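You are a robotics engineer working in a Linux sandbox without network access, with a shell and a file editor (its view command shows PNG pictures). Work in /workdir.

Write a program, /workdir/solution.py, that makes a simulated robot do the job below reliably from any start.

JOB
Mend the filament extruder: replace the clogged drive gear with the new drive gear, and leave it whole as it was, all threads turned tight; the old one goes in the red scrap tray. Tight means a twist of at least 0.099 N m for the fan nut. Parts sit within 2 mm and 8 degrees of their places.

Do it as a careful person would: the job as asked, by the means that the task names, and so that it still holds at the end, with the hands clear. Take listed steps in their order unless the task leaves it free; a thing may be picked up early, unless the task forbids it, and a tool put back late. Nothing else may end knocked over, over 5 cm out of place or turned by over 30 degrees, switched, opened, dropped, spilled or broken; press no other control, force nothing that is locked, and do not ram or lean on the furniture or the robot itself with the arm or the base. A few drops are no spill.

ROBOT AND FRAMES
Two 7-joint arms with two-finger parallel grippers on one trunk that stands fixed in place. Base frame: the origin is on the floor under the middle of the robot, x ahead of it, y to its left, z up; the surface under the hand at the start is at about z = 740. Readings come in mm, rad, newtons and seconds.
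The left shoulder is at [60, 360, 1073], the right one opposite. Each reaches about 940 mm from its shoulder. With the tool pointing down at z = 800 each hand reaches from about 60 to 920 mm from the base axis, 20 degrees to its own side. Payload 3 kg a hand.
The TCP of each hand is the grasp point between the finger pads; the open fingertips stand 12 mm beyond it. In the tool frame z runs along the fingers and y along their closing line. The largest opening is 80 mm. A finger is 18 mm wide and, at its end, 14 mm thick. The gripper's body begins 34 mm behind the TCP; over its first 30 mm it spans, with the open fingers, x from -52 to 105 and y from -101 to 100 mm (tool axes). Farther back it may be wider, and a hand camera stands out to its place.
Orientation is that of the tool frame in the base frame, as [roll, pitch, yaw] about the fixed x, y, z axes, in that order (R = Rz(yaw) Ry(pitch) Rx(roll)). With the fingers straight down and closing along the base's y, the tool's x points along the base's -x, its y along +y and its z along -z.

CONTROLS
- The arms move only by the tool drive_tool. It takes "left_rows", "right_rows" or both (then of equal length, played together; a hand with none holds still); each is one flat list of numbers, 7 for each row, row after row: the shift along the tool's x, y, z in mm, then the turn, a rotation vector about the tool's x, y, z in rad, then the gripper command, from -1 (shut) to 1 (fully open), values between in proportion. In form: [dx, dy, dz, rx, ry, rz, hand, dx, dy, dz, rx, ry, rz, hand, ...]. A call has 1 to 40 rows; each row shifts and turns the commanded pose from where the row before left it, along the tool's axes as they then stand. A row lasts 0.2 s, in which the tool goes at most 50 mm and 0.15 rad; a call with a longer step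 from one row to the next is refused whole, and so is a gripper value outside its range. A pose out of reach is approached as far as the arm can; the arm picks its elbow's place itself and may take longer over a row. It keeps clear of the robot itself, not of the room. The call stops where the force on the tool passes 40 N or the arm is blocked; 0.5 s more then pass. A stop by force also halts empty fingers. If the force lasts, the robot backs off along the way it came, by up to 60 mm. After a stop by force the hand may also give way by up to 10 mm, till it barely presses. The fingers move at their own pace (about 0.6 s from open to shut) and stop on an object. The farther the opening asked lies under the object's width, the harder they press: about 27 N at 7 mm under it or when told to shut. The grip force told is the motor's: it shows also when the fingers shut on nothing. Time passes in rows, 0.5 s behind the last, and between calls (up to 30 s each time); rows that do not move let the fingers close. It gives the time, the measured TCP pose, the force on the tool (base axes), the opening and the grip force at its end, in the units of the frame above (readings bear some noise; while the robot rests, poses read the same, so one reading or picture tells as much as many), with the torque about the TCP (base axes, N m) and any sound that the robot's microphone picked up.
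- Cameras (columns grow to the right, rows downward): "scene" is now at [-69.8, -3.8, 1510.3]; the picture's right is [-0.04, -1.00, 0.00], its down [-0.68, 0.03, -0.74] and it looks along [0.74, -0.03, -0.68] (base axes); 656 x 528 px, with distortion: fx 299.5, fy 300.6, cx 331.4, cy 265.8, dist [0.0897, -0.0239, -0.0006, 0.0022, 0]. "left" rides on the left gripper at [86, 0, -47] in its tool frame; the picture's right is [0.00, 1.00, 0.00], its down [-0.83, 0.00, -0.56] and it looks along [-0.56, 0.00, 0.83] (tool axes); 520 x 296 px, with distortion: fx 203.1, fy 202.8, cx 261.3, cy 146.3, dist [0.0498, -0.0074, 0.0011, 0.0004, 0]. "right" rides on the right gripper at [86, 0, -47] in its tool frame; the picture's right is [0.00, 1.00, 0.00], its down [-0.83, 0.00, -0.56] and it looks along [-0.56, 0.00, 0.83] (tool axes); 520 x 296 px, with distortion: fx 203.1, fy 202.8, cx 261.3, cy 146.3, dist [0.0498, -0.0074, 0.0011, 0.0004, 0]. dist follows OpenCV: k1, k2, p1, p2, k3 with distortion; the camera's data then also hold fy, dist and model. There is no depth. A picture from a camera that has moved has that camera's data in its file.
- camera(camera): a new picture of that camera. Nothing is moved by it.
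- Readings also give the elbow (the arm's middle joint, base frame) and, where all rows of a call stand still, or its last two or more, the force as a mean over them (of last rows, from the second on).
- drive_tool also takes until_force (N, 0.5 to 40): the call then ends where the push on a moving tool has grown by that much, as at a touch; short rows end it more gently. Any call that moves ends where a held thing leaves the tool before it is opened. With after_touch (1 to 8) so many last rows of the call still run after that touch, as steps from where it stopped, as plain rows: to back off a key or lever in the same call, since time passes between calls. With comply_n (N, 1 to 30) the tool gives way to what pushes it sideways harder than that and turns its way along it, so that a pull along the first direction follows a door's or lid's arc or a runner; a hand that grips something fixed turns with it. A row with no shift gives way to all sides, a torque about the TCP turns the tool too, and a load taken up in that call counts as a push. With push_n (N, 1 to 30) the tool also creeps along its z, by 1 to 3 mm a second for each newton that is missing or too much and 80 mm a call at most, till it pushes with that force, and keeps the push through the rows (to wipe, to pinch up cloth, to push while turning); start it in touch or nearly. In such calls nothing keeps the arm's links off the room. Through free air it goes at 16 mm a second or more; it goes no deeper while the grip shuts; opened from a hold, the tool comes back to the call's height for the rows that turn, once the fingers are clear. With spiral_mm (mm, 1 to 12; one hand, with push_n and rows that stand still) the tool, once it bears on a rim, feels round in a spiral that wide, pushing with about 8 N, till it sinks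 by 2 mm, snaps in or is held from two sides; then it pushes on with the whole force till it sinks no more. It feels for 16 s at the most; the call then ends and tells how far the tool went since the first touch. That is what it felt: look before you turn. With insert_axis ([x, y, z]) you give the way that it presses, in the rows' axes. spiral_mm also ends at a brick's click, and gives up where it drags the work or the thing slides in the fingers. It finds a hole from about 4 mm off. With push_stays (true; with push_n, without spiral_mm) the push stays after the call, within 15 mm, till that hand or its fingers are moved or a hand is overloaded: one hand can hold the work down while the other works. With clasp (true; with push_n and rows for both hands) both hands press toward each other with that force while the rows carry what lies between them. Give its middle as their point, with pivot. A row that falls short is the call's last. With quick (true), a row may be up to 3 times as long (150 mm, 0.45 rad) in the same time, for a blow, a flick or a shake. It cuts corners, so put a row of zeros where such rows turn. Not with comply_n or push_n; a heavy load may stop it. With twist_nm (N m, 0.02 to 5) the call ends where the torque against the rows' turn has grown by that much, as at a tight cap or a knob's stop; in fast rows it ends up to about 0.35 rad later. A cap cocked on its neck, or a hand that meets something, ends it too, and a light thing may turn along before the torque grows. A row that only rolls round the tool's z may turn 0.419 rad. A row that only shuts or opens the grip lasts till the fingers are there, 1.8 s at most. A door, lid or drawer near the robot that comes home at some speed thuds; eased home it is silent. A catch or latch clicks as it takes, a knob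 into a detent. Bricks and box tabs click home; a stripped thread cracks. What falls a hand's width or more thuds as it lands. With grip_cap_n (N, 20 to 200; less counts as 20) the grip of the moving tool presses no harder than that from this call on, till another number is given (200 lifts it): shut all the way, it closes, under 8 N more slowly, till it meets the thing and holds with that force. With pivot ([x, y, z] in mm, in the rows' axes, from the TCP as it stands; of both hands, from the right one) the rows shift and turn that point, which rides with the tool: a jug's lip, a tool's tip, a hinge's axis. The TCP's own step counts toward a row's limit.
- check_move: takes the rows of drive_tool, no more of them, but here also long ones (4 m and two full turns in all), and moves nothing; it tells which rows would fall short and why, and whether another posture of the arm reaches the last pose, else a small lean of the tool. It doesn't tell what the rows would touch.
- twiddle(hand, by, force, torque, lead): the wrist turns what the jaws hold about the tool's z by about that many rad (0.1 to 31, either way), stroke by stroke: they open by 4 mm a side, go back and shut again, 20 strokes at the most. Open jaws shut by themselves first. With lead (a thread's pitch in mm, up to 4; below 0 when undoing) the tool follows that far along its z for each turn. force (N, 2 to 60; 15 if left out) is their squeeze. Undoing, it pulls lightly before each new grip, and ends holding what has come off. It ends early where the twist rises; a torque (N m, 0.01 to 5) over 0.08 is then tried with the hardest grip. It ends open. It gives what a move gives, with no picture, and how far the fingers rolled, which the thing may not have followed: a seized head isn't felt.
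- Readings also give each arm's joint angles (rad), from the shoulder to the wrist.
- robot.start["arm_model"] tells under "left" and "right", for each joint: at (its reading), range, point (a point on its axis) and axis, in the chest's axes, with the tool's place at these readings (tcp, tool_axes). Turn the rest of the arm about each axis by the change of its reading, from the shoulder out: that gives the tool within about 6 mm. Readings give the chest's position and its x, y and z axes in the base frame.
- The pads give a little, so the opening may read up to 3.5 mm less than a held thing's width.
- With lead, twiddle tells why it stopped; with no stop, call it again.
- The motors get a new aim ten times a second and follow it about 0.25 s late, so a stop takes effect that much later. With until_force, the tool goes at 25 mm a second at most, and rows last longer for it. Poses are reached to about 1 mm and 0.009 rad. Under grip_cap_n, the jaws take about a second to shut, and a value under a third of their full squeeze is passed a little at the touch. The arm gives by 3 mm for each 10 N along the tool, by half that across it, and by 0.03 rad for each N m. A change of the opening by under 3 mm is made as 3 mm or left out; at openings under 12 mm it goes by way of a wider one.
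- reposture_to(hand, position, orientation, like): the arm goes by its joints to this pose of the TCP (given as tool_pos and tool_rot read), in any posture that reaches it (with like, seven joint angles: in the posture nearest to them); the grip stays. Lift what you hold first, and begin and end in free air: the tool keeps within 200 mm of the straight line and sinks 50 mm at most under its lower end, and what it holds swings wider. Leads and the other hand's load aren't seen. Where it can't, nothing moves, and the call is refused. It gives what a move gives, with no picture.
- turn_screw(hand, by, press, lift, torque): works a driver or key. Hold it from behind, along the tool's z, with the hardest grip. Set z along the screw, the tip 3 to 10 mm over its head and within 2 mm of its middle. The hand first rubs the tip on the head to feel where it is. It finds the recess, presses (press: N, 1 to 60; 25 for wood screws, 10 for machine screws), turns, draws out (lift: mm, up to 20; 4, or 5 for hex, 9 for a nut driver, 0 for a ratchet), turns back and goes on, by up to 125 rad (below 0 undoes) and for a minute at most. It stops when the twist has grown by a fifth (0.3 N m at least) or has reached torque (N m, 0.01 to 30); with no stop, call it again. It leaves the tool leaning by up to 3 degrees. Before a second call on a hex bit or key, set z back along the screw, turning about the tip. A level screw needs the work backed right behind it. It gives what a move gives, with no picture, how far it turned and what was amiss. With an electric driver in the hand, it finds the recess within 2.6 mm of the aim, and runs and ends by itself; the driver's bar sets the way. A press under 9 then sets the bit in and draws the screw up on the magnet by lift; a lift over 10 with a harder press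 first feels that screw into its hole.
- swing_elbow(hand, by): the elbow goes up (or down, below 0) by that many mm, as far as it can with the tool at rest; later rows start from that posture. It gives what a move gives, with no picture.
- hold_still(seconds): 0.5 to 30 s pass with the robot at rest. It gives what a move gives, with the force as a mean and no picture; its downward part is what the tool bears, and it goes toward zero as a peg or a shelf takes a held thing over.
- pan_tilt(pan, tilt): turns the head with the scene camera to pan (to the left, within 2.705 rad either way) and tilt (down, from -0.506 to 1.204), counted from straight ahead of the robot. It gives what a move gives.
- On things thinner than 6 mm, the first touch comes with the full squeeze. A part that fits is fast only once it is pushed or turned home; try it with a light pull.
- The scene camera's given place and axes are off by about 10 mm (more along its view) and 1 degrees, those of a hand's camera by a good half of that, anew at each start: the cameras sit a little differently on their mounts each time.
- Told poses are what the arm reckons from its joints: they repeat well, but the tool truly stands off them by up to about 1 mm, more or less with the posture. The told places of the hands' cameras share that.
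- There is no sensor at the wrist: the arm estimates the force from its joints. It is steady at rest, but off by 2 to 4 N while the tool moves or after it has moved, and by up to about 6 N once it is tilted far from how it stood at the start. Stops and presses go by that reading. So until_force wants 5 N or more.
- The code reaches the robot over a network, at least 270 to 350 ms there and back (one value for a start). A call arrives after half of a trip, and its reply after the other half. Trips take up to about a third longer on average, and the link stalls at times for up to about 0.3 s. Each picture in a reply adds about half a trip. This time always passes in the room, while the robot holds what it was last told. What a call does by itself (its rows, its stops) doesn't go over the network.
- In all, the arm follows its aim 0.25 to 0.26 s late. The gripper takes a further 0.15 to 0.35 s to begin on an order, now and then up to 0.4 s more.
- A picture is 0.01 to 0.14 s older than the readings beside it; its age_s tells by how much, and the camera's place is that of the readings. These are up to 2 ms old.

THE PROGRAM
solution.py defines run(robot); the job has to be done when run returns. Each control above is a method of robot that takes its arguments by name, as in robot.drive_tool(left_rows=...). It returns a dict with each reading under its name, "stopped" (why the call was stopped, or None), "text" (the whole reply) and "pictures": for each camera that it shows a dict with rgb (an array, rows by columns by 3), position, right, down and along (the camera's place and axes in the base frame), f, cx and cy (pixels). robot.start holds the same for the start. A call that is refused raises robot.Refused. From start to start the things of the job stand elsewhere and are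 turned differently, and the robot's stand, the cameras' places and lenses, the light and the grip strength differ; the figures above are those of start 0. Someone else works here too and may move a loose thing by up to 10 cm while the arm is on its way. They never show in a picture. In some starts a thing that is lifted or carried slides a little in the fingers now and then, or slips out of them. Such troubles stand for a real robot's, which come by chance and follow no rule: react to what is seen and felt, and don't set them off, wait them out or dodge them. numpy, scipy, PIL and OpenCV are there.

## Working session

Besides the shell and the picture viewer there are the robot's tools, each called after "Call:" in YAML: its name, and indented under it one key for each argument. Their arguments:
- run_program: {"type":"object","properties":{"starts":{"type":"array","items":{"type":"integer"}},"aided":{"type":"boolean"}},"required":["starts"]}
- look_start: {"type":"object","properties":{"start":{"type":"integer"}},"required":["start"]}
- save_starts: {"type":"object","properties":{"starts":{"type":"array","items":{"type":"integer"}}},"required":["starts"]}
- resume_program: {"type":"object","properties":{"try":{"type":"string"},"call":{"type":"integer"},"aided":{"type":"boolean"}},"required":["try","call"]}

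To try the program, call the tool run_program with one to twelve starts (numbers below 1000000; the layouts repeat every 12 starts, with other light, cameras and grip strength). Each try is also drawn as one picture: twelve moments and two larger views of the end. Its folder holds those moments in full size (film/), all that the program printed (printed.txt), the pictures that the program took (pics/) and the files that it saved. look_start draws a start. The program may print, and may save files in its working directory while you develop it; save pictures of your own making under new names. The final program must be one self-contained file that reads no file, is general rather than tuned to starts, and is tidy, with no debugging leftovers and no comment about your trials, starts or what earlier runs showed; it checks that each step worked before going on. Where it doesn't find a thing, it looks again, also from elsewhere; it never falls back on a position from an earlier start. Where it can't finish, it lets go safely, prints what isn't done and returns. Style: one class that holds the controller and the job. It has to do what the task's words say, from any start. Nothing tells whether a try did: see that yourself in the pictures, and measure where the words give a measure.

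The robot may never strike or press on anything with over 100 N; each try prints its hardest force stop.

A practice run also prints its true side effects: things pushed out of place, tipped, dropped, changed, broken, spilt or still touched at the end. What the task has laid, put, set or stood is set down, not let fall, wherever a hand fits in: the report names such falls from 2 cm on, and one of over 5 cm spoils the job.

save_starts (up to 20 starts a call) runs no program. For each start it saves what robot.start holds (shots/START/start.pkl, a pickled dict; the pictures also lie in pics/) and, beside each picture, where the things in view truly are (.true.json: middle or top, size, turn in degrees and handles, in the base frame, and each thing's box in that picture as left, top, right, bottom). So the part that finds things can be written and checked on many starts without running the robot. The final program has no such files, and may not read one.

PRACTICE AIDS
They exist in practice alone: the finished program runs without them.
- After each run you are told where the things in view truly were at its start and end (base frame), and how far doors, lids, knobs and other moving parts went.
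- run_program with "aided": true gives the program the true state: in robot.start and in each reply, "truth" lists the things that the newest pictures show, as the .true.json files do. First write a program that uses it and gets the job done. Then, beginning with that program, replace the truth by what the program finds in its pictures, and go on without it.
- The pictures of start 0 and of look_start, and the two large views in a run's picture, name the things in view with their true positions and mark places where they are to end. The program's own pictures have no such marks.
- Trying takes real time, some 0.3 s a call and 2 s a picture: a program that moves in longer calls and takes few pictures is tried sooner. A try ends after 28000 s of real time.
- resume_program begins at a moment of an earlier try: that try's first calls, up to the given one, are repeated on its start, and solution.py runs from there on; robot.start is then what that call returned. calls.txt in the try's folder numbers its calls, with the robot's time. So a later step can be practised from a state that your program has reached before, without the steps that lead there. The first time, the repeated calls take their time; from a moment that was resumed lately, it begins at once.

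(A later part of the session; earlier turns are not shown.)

Call:
run_program:
  starts: [12,13,14,19]
  aided: true

```text
start 12: the program ran to its end; ended at 536 s after 292 calls; force stops 0; side effects: none; picture: runs/014_start12/film.png
truly, at the start (base frame, mm): new drive gear middle [662.0, 105.0, 758.0], turned -27.0 degrees; heat sink middle [765.0, 130.0, 816.0], turned -90.0 degrees; nylon spacer middle [780.0, 114.0, 827.0], turned -90.0 degrees; nylon spacer middle [749.0, 145.0, 827.0], turned -90.0 degrees; cooling fan middle [765.0, 130.0, 837.0], turned -90.0 degrees; fan guard middle [765.0, 130.0, 844.0], turned -90.0 degrees; fan nut middle [780.0, 114.0, 853.0], turned -90.0 degrees; fan nut middle [749.0, 145.0, 853.0], turned -90.0 degrees; red scrap tray top [809.0, -56.0, 752.0], turned 110.0 degrees; scrap tray middle [809.0, -56.0, 759.0], turned 110.0 degrees; extruder motor middle [740.0, 119.0, 801.0], turned -90.0 degrees; teal kit board middle [805.0, 130.0, 762.0], turned -90.0 degrees
truly, at the end (base frame, mm): new drive gear middle [767.0, 131.0, 798.0], turned -69.0 degrees; heat sink middle [687.0, 331.0, 753.0], turned -91.0 degrees; nylon spacer middle [807.0, 281.0, 753.0], turned -90.0 degrees; cooling fan middle [746.0, 281.0, 753.0], turned -90.0 degrees; fan guard middle [806.0, 221.0, 750.0], turned -90.0 degrees; fan nut middle [746.0, 222.0, 754.0], turned -177.0 degrees; clogged drive gear middle [802.0, -57.0, 762.0], turned -113.0 degrees; red scrap tray top [810.0, -55.0, 752.0], turned 110.0 degrees
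new gear: it does not sit in its place
new gear: it does not sit in its place
new gear: it does not sit in its place
Giving up: the new gear keeps failing. Not done: put_on new gear, put_on heat sink, put_on spacer, put_on spacer, put_on fan, put_on fan guard, put_on fan nut, put_on fan nut

start 13: the program ran to its end; ended at 984 s after 519 calls; force stops 0; side effects: none; picture: runs/014_start13/film.png
truly, at the start (base frame, mm): new drive gear middle [735.0, 122.0, 758.0], turned 157.0 degrees; heat sink middle [765.0, 30.0, 816.0], turned -90.0 degrees; nylon spacer middle [780.0, 14.0, 827.0], turned -90.0 degrees; nylon spacer middle [749.0, 45.0, 827.0], turned -90.0 degrees; cooling fan middle [765.0, 30.0, 837.0], turned -90.0 degrees; fan guard middle [765.0, 30.0, 844.0], turned -90.0 degrees; fan nut middle [780.0, 14.0, 853.0], turned -90.0 degrees; fan nut middle [749.0, 45.0, 853.0], turned -90.0 degrees; red scrap tray top [769.0, -177.0, 752.0], turned -134.0 degrees; scrap tray middle [769.0, -177.0, 759.0], turned -134.0 degrees; extruder motor middle [740.0, 19.0, 801.0], turned -90.0 degrees
truly, at the end (base frame, mm): new drive gear middle [763.0, 32.0, 799.0], turned 156.0 degrees; heat sink middle [763.0, 32.0, 816.0], turned -90.0 degrees; nylon spacer middle [778.0, 17.0, 827.0], turned -90.0 degrees; nylon spacer middle [747.0, 47.0, 827.0], turned -90.0 degrees; cooling fan middle [763.0, 33.0, 837.0], turned -90.0 degrees; fan guard middle [763.0, 32.0, 844.0], turned -90.0 degrees; fan nut middle [778.0, 17.0, 853.0], turned 43.0 degrees; fan nut middle [747.0, 48.0, 853.0], turned -13.0 degrees; clogged drive gear middle [767.0, -175.0, 762.0], turned -91.0 degrees; red scrap tray top [767.0, -175.0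, 752.0], turned -134.0 degrees
fan guard: the fan guard is not where it was
fan nut: it did not go on as it was held
fan nut: it did not go on as it was held
fan nut: it did not go on as it was held
The extruder is mended.

start 14: the program ran to its end; ended at 538 s after 287 calls; force stops 0; side effects: none; picture: runs/014_start14/film.png
truly, at the start (base frame, mm): new drive gear middle [616.0, -11.0, 758.0], turned -48.0 degrees; heat sink middle [715.0, -20.0, 816.0], turned -90.0 degrees; nylon spacer middle [730.0, -36.0, 827.0], turned -90.0 degrees; nylon spacer middle [699.0, -5.0, 827.0], turned -90.0 degrees; cooling fan middle [715.0, -20.0, 837.0], turned -90.0 degrees; fan guard middle [715.0, -20.0, 844.0], turned -90.0 degrees; fan nut middle [730.0, -36.0, 853.0], turned -90.0 degrees; fan nut middle [699.0, -5.0, 853.0], turned -90.0 degrees; red scrap tray top [706.0, -225.0, 752.0], turned -152.0 degrees; extruder motor middle [690.0, -31.0, 801.0], turned -90.0 degrees; scrap tray middle [706.0, -225.0, 759.0], turned -152.0 degrees; teal kit board middle [755.0, -20.0, 762.0], turned -90.0 degrees; red patch lead middle [851.0, 427.0, 742.0]
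truly, at the end (base frame, mm): new drive gear middle [714.0, -20.0, 798.0], turned -47.0 degrees; heat sink middle [637.0, 182.0, 753.0], turned -91.0 degrees; nylon spacer middle [753.0, 130.0, 753.0], turned -90.0 degrees; nylon spacer middle [635.0, 111.0, 753.0], turned -90.0 degrees; cooling fan middle [694.0, 129.0, 753.0], turned -90.0 degrees; fan guard middle [754.0, 71.0, 750.0], turned -89.0 degrees; fan nut middle [645.0, 69.0, 754.0], turned -118.0 degrees; fan nut middle [694.0, 72.0, 754.0], turned -154.0 degrees; clogged drive gear middle [704.0, -225.0, 762.0], turned -89.0 degrees; red scrap tray top [705.0, -225.0, 752.0], turned -152.0 degrees; scrap tray middle [705.0, -225.0, 759.0], turned -152.0 degrees
new gear: it does not sit in its place
new gear: it does not sit in its place
new gear: it does not sit in its place
Giving up: the new gear keeps failing. Not done: put_on new gear, put_on heat sink, put_on spacer, put_on spacer, put_on fan, put_on fan guard, put_on fan nut, put_on fan nut

start 19: the program ran to its end; ended at 567 s after 314 calls; force stops 0; side effects: none; picture: runs/014_start19/film.png
truly, at the start (base frame, mm): new drive gear middle [674.0, -184.0, 758.0], turned -147.0 degrees; heat sink middle [715.0, 30.0, 816.0], turned -90.0 degrees; nylon spacer middle [730.0, 14.0, 827.0], turned -90.0 degrees; nylon spacer middle [699.0, 45.0, 827.0], turned -90.0 degrees; cooling fan middle [715.0, 30.0, 837.0], turned -90.0 degrees; fan guard middle [715.0, 30.0, 844.0], turned -90.0 degrees; fan nut middle [730.0, 14.0, 853.0], turned -90.0 degrees; fan nut middle [699.0, 45.0, 853.0], turned -90.0 degrees; red scrap tray top [785.0, -150.0, 752.0], turned -90.0 degrees; extruder motor middle [690.0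, 19.0, 801.0], turned -90.0 degrees; scrap tray middle [785.0, -150.0, 759.0], turned -90.0 degrees; teal kit board middle [755.0, 30.0, 762.0], turned -90.0 degrees
truly, at the end (base frame, mm): new drive gear middle [713.0, 30.0, 798.0], turned -147.0 degrees; heat sink middle [634.0, 229.0, 753.0], turned -90.0 degrees; nylon spacer middle [753.0, 180.0, 753.0], turned -90.0 degrees; cooling fan middle [693.0, 179.0, 753.0], turned -90.0 degrees; fan guard middle [753.0, 119.0, 750.0], turned -90.0 degrees; fan nut middle [644.0, 121.0, 754.0], turned 132.0 degrees; fan nut middle [693.0, 119.0, 754.0], turned 105.0 degrees; clogged drive gear middle [784.0, -150.0, 762.0], turned -90.0 degrees; red scrap tray top [784.0, -150.0, 752.0], turned -90.0 degrees
new gear: it does not sit in its place
new gear: it does not sit in its place
new gear: it does not sit in its place
Giving up: the new gear keeps failing. Not done: put_on new gear, put_on heat sink, put_on spacer, put_on spacer, put_on fan, put_on fan guard, put_on fan nut, put_on fan nut
```

```bash
cd /workdir; grep -E "CAL|STEP|PRINT|SLID|NOS|NOR|seat|>>" runs/014_start13/log.txt | cut -c1-190; for s in 12 14 19; do grep -E "NOSEAT|CAL" runs/014_start$s/log.txt | cut -c1-190; done
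```

```text
CAL left [ 3.42 -1.85  4.29] [-4.38  9.7   4.2 ] [764.46  30.95 748.  ] [ 0.21 -0.11  5.69] [0.3  0.42 0.56 0.56 0.39 0.54 0.58 0.6  0.58]
STEP find scrap tray call 11 t 24.9 cpu 2
    NORECOG scrap tray pos [  38.48 -232.82   -8.  ] rot [ 0.   -0.    0.84] score 0.23 n 211 tint 0.83 TRUE d [-33.8  24.6   8. ] yaw -134.0 tilt 0 z [748.0, 770.0]
    NORECOG scrap tray pos [  38.54 -232.86   -8.  ] rot [ 0.   -0.    0.84] score 0.23 n 211 tint 0.83 TRUE d [-33.8  24.7   8. ] yaw -134.0 tilt 0 z [748.0, 770.0]
    NORECOG scrap tray pos [  39.15 -236.09   -8.  ] rot [0.   0.   0.74] score 0.22 n 208 tint 0.80 TRUE d [-34.5  27.9   8. ] yaw -134.0 tilt 0 z [748.0, 770.0]
STEP find new gear call 17 t 39.2 cpu 5
STEP take_off fan nut call 21 t 46.5 cpu 5
STEP take_off fan nut call 78 t 160.0 cpu 6
STEP take_off fan guard call 135 t 275.3 cpu 7
STEP take_off fan call 148 t 295.5 cpu 7
STEP take_off spacer call 161 t 316.7 cpu 8
STEP take_off spacer call 174 t 337.1 cpu 8
STEP take_off heat sink call 187 t 357.6 cpu 8
STEP scrap clogged gear call 200 t 379.3 cpu 9
CAL right [-0.69  1.01  7.06] [-3.07  8.09 -6.25] [764.33  30.99 748.  ] [ 0.2  -0.12  5.49] [0.32 0.54 0.54 0.54 0.31 0.57]
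STEP put_on new gear call 233 t 439.7 cpu 12
    seat new gear pos [ 0.18  0.21 39.87] rot [-0.  0.  0.] score 0.32 n 51 tint 0.45 TRUE d [-0.3 -1.4 -0.1] yaw 156.0 tilt 0 z [788.0, 809.0]
STEP put_on heat sink call 251 t 474.0 cpu 13
    seat heat sink pos [ 0.32  0.28 63.26] rot [-0. -0. -0.] score 0.51 n 154 tint 1.00 TRUE d [ 0.4 -1.4 -0.9] yaw -90.0 tilt 0 z [811.0, 822.0]
STEP put_on spacer call 268 t 502.9 cpu 13
    seat spacer pos [ 15.49 -15.34  73.47] rot [-0.  0. -0.] score 0.49 n 42 tint 1.00 TRUE d [ 0.6 -0.9  0.5] yaw -91.0 tilt 0 z [822.0, 832.0]
STEP put_on spacer call 285 t 529.5 cpu 14
    seat spacer pos [-15.97  15.55  74.48] rot [-0. -0. -0.] score 0.41 n 45 tint 0.95 TRUE d [-0.1 -1.7 -0.4] yaw -91.0 tilt 0 z [822.0, 832.0]
STEP put_on fan call 302 t 555.2 cpu 14
    seat fan pos [-0.01  0.07 83.58] rot [-0.  0. -0.] score 0.60 n 250 tint 1.00 TRUE d [ 0.1 -0.4  0.5] yaw -90.0 tilt 0 z [832.0, 842.0]
STEP put_on fan guard call 319 t 582.7 cpu 15
    NOSIGHT fan guard pos [-16.29 145.8    0.05] rot [-0.    0.    0.01] score 0.06 n 343 tint 0.00 TRUE d [ 7.4 75.3 -0.3] yaw -89.0 tilt 0 z [748.0, 753.0]
PRINT fan guard: the fan guard is not where it was
    seat fan guard pos [-0.11  0.3  94.14] rot [-0.  0.  0.] score 0.72 n 306 tint 0.99 TRUE d [ 0.2 -1.3 -0.4] yaw -90.0 tilt 0 z [842.0, 847.0]
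STEP put_on fan nut call 343 t 623.4 cpu 17
    SLID firm fan nut d [-0.01 -0.1  -0.04] turn [-0. -0.  0.] score 0.16 n 58 TRUE d [-0.7 -1.1  0.9] yaw 73.0 tilt 0 z [860.0, 873.0]
    SLID slid fan nut d [-3.65  0.33  0.78] turn [ 0. -0. -0.] score 0.48 n 61 TRUE d [-1.5 -4.6  1.7] yaw 73.0 tilt 0 z [860.0, 873.0]
    SLID firm fan nut d [0.09 0.09 0.11] turn [ 0. -0. -0.] score 0.23 n 61 TRUE d [-0.7  4.2  2.1] yaw -86.0 tilt 1 z [760.0, 774.0]
    SLID slid fan nut d [ 5.56 -0.32 -1.75] turn [-0.    0.01  0.  ] score 0.47 n 58 TRUE d [-0.3 -1.2  0.2] yaw -86.0 tilt 1 z [760.0, 774.0]
PRINT fan nut: it did not go on as it was held
  372 t674 put_on.slide_on.go l [779.4, 16.7, 864.9] F [-1.4, -0.7, 1.8] g 15.0 34.5 q7 1.682 >> stopped in row 5 (left hand): the force on the tool changed by as much as was asked; the comm
  414 t777 _run_code.put_on.screw_on l [779.3, 17.0, 861.5] F [-0.2, -0.4, -0.8] g 24.6 0.1 q7 1.625 >> fingers rolled: 0.035 | strokes: 2 | stopped: the twist at the wrist rose to the torqu
    seat fan nut pos [ 15.65 -15.48  98.77] rot [-0.  0.  0.] score 0.54 n 75 tint 0.89 TRUE d [ 0.1 -1.  -0.1] yaw 43.0 tilt 0 z [847.0, 860.0]
STEP put_on fan nut call 422 t 786.5 cpu 18
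    SLID firm fan nut d [-0.06 -0.02 -0.14] turn [-0.  0.  0.] score 0.23 n 58 TRUE d [-0.1  0.5  0.3] yaw 19.0 tilt 1 z [859.0, 872.0]
    SLID slid fan nut d [-2.81  0.34  0.18] turn [ 0.   -0.02  0.  ] score 0.53 n 61 TRUE d [-0.6 -2.1  0.6] yaw 19.0 tilt 1 z [859.0, 872.0]
PRINT fan nut: it did not go on as it was held
    SLID firm fan nut d [ 0.09 -0.01  0.19] turn [-0. -0. -0.] score 0.19 n 58 TRUE d [0.9 1.4 0.6] yaw 18.0 tilt 0 z [859.0, 873.0]
    SLID slid fan nut d [-3.23  0.25  0.3 ] turn [ 0.   -0.01  0.  ] score 0.57 n 61 TRUE d [ 0.1 -1.7  0.8] yaw 18.0 tilt 0 z [859.0, 873.0]
PRINT fan nut: it did not go on as it was held
  468 t868 put_on.slide_on.go l [747.9, 47.2, 864.7] F [-0.1, -0.1, 0.9] g 15.0 34.4 q7 1.663 >> stopped in row 5 (left hand): the force on the tool changed by as much as was asked; the comm
  510 t967 _run_code.put_on.screw_on l [747.2, 47.8, 861.7] F [0.2, -0.6, 1.7] g 24.9 0.1 q7 1.477 >> fingers rolled: 0.017 | strokes: 2 | stopped: the twist at the wrist rose to the torque 
    seat fan nut pos [-15.58  15.29  99.38] rot [-0.  0. -0.] score 0.43 n 77 tint 0.97 TRUE d [ 0.2 -0.7 -0.3] yaw -13.0 tilt 0 z [847.0, 860.0]
PRINT The extruder is mended.
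CAL left [ -2.43   4.27 -12.05] [1.13 1.33 4.75] [765.39 129.47 748.  ] [-0.18 -0.59 -0.33] [0.6  0.6  0.6  0.34 0.31 0.59 0.63 0.64 0.62]
CAL right [-5.67  2.13 -1.86] [-1.7  -8.58  8.34] [765.42 129.58 747.99] [-0.22 -0.61 -0.3 ] [0.54 0.54 0.54 0.44 0.36 0.57]
    NOSEAT new gear pos [ 0.22  0.25 40.41] rot [-0.  0.  0.] score 0.38 n 42 tint 0.31 TRUE d [-0.7  0.4 -0.9] yaw -72.0 tilt 0 z [788.0, 809.0]
    NOSEAT new gear pos [ 0.51  0.52 40.02] rot [-0.  0.  0.] score 0.35 n 44 tint 0.23 TRUE d [-0.1  0.2 -0.3] yaw -70.0 tilt 0 z [788.0, 809.0]
    NOSEAT new gear pos [ 0.46  0.48 40.15] rot [-0.  0.  0.] score 0.33 n 44 tint 0.28 TRUE d [-0.2 -0.5 -0.8] yaw -69.0 tilt 0 z [788.0, 809.0]
CAL left [-1.49 -1.6  -0.4 ] [-6.63 -7.   -5.06] [714.54 -19.37 748.  ] [-0.31 -0.14 -8.62] [0.34 0.61 0.61 0.61 0.4  0.59 0.61 0.64 0.62]
CAL right [-2.16 -5.88 -2.11] [-0.32 -0.28  3.41] [714.25 -19.9  748.  ] [-0.24 -0.16 -8.59] [0.33 0.45 0.56 0.56 0.32 0.59]
    NOSEAT new gear pos [ 0.06  0.12 39.97] rot [-0.  0.  0.] score 0.41 n 42 tint 0.25 TRUE d [ 0.7 -1.2  0.6] yaw -49.0 tilt 0 z [788.0, 809.0]
    NOSEAT new gear pos [ 0.02  0.11 39.86] rot [-0.  0.  0.] score 0.37 n 42 tint 0.23 TRUE d [-0.5 -1.2  0.8] yaw -47.0 tilt 0 z [788.0, 809.0]
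    NOSEAT new gear pos [ 0.25  0.34 40.16] rot [-0.  0.  0.] score 0.37 n 42 tint 0.25 TRUE d [ 0.4 -1.7 -0.6] yaw -47.0 tilt 0 z [788.0, 809.0]
CAL left [ 0.97 -3.59 -1.56] [ 5.62 -7.82 -3.81] [714.18  30.08 748.  ] [ 0.02 -0.26 -1.51] [0.38 0.59 0.59 0.59 0.5  0.58 0.6  0.64 0.59]
CAL right [ 3.17  4.47 11.69] [ 9.87 -2.84 -2.56] [714.66  30.11 748.  ] [ 0.03 -0.27 -1.47] [0.27 0.3  0.39 0.56 0.56 0.6 ]
    NOSEAT new gear pos [ 0.33  0.41 40.05] rot [-0.  0.  0.] score 0.35 n 44 tint 0.30 TRUE d [ 0.7 -0.7 -0.3] yaw -147.0 tilt 0 z [788.0, 809.0]
    NOSEAT new gear pos [ 0.02  0.07 40.  ] rot [-0.  0.  0.] score 0.35 n 40 tint 0.31 TRUE d [ 0.2 -0.2 -0.3] yaw -147.0 tilt 0 z [788.0, 809.0]
    NOSEAT new gear pos [ 0.11  0.21 39.81] rot [-0.  0.  0.] score 0.35 n 42 tint 0.35 TRUE d [ 0.2 -0.4 -0. ] yaw -147.0 tilt 0 z [788.0, 809.0]
```

```bash
cd /workdir; grep -E "look" runs/014_start13/log.txt | awk 'NR%4==1' | cut -c1-100; echo; sed -n '/STEP take_off fan nut/,/STEP take_off fan nut/p' runs/014_start13/log.txt | head -62 | cut -c1-150
```

```text
    13 look [0.04 0.06 0.03] [-0.01  0.15  0.26] score 0.57 n 1198
    21 look [ 0.51  0.07 -0.04] [ 1.86  0.85 -0.24] score 0.57 n 856
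    80 look [-0.18  0.7  -0.05] [ 0.9  -1.77  0.92] score 0.54 n 1048
    140 look [-0.15  1.18 -0.35] [ 0.56 -1.08 -0.96] score 0.58 n 544
    153 look [-0.28  1.24 -0.18] [ 0.59 -0.74 -0.21] score 0.57 n 532
    166 look [-0.32  1.53 -0.22] [ 0.9  -0.63 -1.22] score 0.60 n 624
    179 look [-0.48  0.98 -0.01] [ 1.28  0.07 -1.66] score 0.56 n 522
    192 look [-0.34  1.39 -0.17] [-1.27  0.09 -1.4 ] score 0.58 n 505
    205 look [-0.39  1.21 -0.23] [ 1.36  0.34 -0.57] score 0.56 n 806
    223 look [ 0.16 -0.2  -0.01] [ 1.26  1.99 -0.89] score 0.43 n 218
    236 look [0.08 1.49 0.2 ] [-0.09  0.04 -1.43] score 0.61 n 536
    253 look [ 0.45  0.68 -0.02] [-0.53 -1.91 -0.44] score 0.62 n 360
    270 look [0.33 1.86 0.25] [ 0.24 -1.39 -1.29] score 0.64 n 96
    287 look [-0.05  0.96 -0.15] [-1.4  -2.86 -2.1 ] score 0.67 n 441
    304 look [ 0.24  0.42 -0.3 ] [-1.29 -0.41 -1.75] score 0.59 n 222
    321 look [0.37 1.05 0.02] [-1.61 -1.47  0.8 ] score 0.69 n 371
    331 look [0.33 0.73 0.14] [-2.02 -3.36 -0.43] score 0.49 n 144
    348 look [ 0.11 -0.05 -0.3 ] [-1.34 -1.07 -0.15] score 0.65 n 37
    362 look [-0.13  0.61 -0.31] [-0.82 -0.97  0.33] score 0.56 n 311
    424 look [-0.42  1.33 -0.02] [-1.97 -3.06  0.76] score 0.65 n 389
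    438 look [-0.55  1.52 -0.17] [ 1.18  0.41 -1.07] score 0.61 n 285
    451 look [-0.67  0.57 -0.21] [-1.62 -1.58  1.32] score 0.63 n 110
    466 look [-0.98  1.74 -0.04] [ 0.46 -0.78 -0.21] score 0.51 n 665

STEP take_off fan nut call 21 t 46.5 cpu 5
  22 t54 unscrew.approach.travel l [748.8, 46.3, 891.7] F [0.8, -0.6, 1.5] g 24.6 0.1 q7 -2.957 
    23 look [0.08 0.06 0.16] [ 1.13 -2.5   0.57] score 0.55 n 854
  24 t56 unscrew.approach.go l [748.8, 45.8, 875.3] F [1.0, -0.6, 1.3] g 24.6 0.0 q7 -2.936 
  25 t57 unscrew.approach.go l [749.1, 46.4, 861.3] F [0.8, -0.1, 1.9] g 24.6 0.1 q7 -2.937 
  26 t58 unscrew.stroke.set_fingers l [749.1, 46.4, 861.4] F [0.7, -0.1, 1.9] g 24.6 0.1 q7 -2.937 
  27 t60 unscrew.stroke.roll l [748.4, 46.5, 861.8] F [1.8, 0.1, -0.6] g 24.6 0.1 q7 -3.365 
  28 t61 unscrew.stroke.go l [749.5, 46.4, 860.3] F [1.5, 0.1, 0.3] g 24.6 0.1 q7 -3.365 
  29 t62 stroke.grasp.set_fingers l [749.1, 46.1, 860.5] F [0.1, -0.6, 0.8] g 15.0 34.3 q7 -3.365 
  30 t66 unscrew.stroke.roll l [749.8, 46.2, 861.4] F [3.6, -2.8, 0.8] g 15.0 33.8 q7 1.491 
  31 t67 unscrew.stroke.set_fingers l [748.6, 46.5, 861.3] F [0.2, -0.7, 1.2] g 25.1 0.1 q7 1.484 
  32 t70 unscrew.stroke.roll l [748.9, 46.2, 860.3] F [1.4, -0.9, -1.0] g 25.1 0.0 q7 -3.079 
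  33 t71 unscrew.stroke.go l [748.7, 46.1, 862.7] F [2.3, -1.1, -2.1] g 25.1 0.1 q7 -3.072 
  34 t73 stroke.grasp.set_fingers l [748.7, 46.1, 862.5] F [2.8, -0.8, -1.7] g 14.7 33.4 q7 -3.07 
  35 t76 unscrew.stroke.roll l [749.5, 46.0, 863.4] F [3.7, -1.8, 0.4] g 14.7 34.4 q7 1.52 
  36 t77 unscrew.stroke.set_fingers l [748.3, 46.4, 862.4] F [0.5, -0.5, -0.4] g 24.6 0.0 q7 1.513 
  37 t80 unscrew.stroke.roll l [749.2, 46.7, 862.3] F [0.3, -0.3, 0.4] g 24.6 0.0 q7 -3.086 
  38 t82 unscrew.stroke.go l [748.0, 45.9, 862.8] F [1.7, -0.1, 0.0] g 24.6 0.0 q7 -3.082 
  39 t83 stroke.grasp.set_fingers l [748.3, 46.1, 862.8] F [2.3, 0.7, 0.4] g 15.0 34.2 q7 -3.082 
  40 t86 unscrew.stroke.roll l [749.2, 46.3, 863.4] F [5.5, 0.6, -0.4] g 15.0 34.0 q7 1.503 
  41 t88 unscrew.stroke.set_fingers l [748.2, 45.7, 863.5] F [1.4, 0.6, -0.3] g 24.9 0.0 q7 1.497 
  42 t91 unscrew.stroke.roll l [748.4, 45.9, 862.8] F [0.5, -0.4, 0.6] g 24.9 0.1 q7 -3.068 
  43 t92 unscrew.stroke.go l [748.4, 46.0, 863.0] F [1.3, -1.4, 1.2] g 24.9 0.1 q7 -3.06 
  44 t94 stroke.grasp.set_fingers l [748.3, 46.0, 862.9] F [1.1, -1.5, 1.4] g 15.0 33.6 q7 -3.06 
  45 t97 unscrew.stroke.roll l [749.2, 46.3, 863.4] F [1.9, -2.2, 0.5] g 15.0 34.2 q7 1.504 
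  46 t98 unscrew.stroke.set_fingers l [749.2, 46.3, 863.5] F [-0.7, 0.0, 1.1] g 25.1 0.1 q7 1.496 
  47 t102 unscrew.stroke.roll l [748.8, 46.0, 863.1] F [-0.8, -0.3, 0.3] g 25.1 0.0 q7 -3.067 
  48 t103 unscrew.stroke.go l [748.8, 46.5, 863.9] F [-0.4, 0.5, 0.8] g 25.1 0.1 q7 -3.063 
  49 t104 stroke.grasp.set_fingers l [748.3, 46.0, 863.9] F [-0.1, 0.2, 0.6] g 15.0 33.7 q7 -3.063 
  50 t108 unscrew.stroke.roll l [748.8, 46.4, 864.7] F [2.1, -1.8, 0.9] g 15.0 33.7 q7 1.499 
  51 t109 unscrew.stroke.set_fingers l [747.8, 46.5, 863.4] F [-0.6, -0.7, 0.7] g 24.9 0.0 q7 1.499 
  52 t112 unscrew.stroke.roll l [748.5, 46.2, 864.3] F [0.6, 0.2, 0.0] g 24.9 0.0 q7 -3.082 
  53 t113 unscrew.stroke.go l [748.3, 45.9, 863.8] F [0.1, 1.0, -0.1] g 24.9 0.1 q7 -3.081 
  54 t115 stroke.grasp.set_fingers l [748.4, 45.9, 864.1] F [0.0, 1.3, 0.0] g 15.0 33.9 q7 -3.081 
  55 t118 unscrew.stroke.roll l [749.0, 46.4, 864.8] F [2.6, -1.4, 0.5] g 15.0 33.8 q7 1.524 
  56 t119 fetch.unscrew.go l [748.9, 46.4, 864.8] F [5.1, -3.1, -3.8] g 15.0 34.0 q7 1.524 
  57 t120 fetch.unscrew.go l [748.9, 46.5, 864.8] F [2.4, -2.0, -2.9] g 15.0 34.0 q7 1.527 
  58 t122 unscrew.stroke.set_fingers l [748.9, 46.6, 864.8] F [0.3, -0.1, 0.0] g 24.9 0.0 q7 1.529 
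  59 t125 unscrew.stroke.roll l [747.9, 45.5, 866.4] F [0.5, 0.8, -0.6] g 24.9 0.1 q7 -3.098 
  60 t127 unscrew.stroke.go l [749.2, 47.3, 866.1] F [0.0, -1.0, -1.2] g 24.9 0.1 q7 -3.087 
  61 t128 stroke.grasp.set_fingers l [748.7, 46.6, 864.8] F [-2.1, -1.6, -0.9] g 14.7 33.7 q7 -3.089 
  62 t131 unscrew.stroke.roll l [749.1, 46.6, 865.5] F [0.1, -3.3, 0.9] g 14.7 33.8 q7 1.515 
  63 t132 fetch.unscrew.go l [749.1, 46.5, 865.5] F [0.9, -2.1, -3.4] g 14.7 33.3 q7 1.513 
  64 t134 fetch.unscrew.go l [749.2, 46.4, 865.6] F [1.0, -2.0, -4.1] g 14.7 34.1 q7 1.511 
  65 t136 unscrew.stroke.set_fingers l [749.3, 46.3, 865.7] F [-0.1, -0.2, 1.3] g 24.6 0.0 q7 1.511 
  66 t139 unscrew.stroke.roll l [748.9, 47.0, 867.6] F [1.2, -0.9, 1.7] g 24.6 0.0 q7 -3.089 
  67 t140 unscrew.stroke.go l [749.1, 46.9, 865.5] F [1.5, 0.1, 1.1] g 24.6 0.1 q7 -3.087 
  68 t141 stroke.grasp.set_fingers l [749.0, 46.5, 865.9] F [-0.8, 1.2, 0.9] g 15.0 34.1 q7 -3.084 
  69 t145 unscrew.stroke.roll l [749.6, 46.8, 866.3] F [0.3, -0.8, 0.1] g 15.0 34.5 q7 1.506 
  70 t146 fetch.unscrew.go l [749.3, 46.7, 868.9] F [-0.1, -0.5, -1.6] g 15.0 34.5 q7 1.503 
  71 t148 fetch.unscrew.go l [749.0, 46.7, 874.9] F [0.3, 0.2, -0.9] g 15.0 34.2 q7 1.503 
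  72 t149 fetch.unscrew.go l [749.0, 46.6, 877.3] F [0.5, -0.2, -0.5] g 15.0 34.9 q7 1.503 
  73 t155 take_off.set_down.travel l [784.3, 121.1, 773.5] F [-0.8, 0.1, 1.0] g 15.0 33.5 q7 -1.056 
    74 look [ 0.77  0.02 -0.1 ] [-1.13 -3.59  1.29] score 0.66 n 250
    hold firm fan nut d [ 0.21 -0.06  0.37] turn [-0. -0. -0.] score 0.46 n 58 TRUE d [ 0.7 -0.3  0.5] yaw -142.0 tilt 1 z [758.0, 772.0]
    hold slid fan nut d [-1.04 -0.05  0.64] turn [-0.   -0.06 -0.  ] score 0.47 n 57 TRUE d [0.7 0.6 0.8] yaw -142.0 tilt 1 z [758.0, 772.0]
  75 t157 take_off.set_down.go l [784.9, 121.5, 763.3] F [0.0, -0.8, 1.1] g 15.0 34.2 q7 -1.058 
  76 t158 set_down.let_go.set_fingers l [784.9, 121.6, 763.4] F [0.1, 0.0, 0.6] g 25.1 0.1 q7 -1.063 
  77 t160 take_off.set_down.go l [784.7, 121.5, 793.2] F [-0.1, -0.5, -1.1] g 25.1 0.0 q7 -1.063 
    78 look [ 0.7   0.07 -0.2 ] [-1.09 -2.33 -0.11] score 0.65 n 421
    sight fan nut pos [20.26 91.29  0.  ] rot [-0. -0.  0.] score 0.51 n 81 tint 0.97 TRUE d [ 0.1 -1.4  0. ] yaw -142.0 tilt 0 z [748.0, 761.0]
STEP take_off fan nut call 78 t 160.0 cpu 6
```

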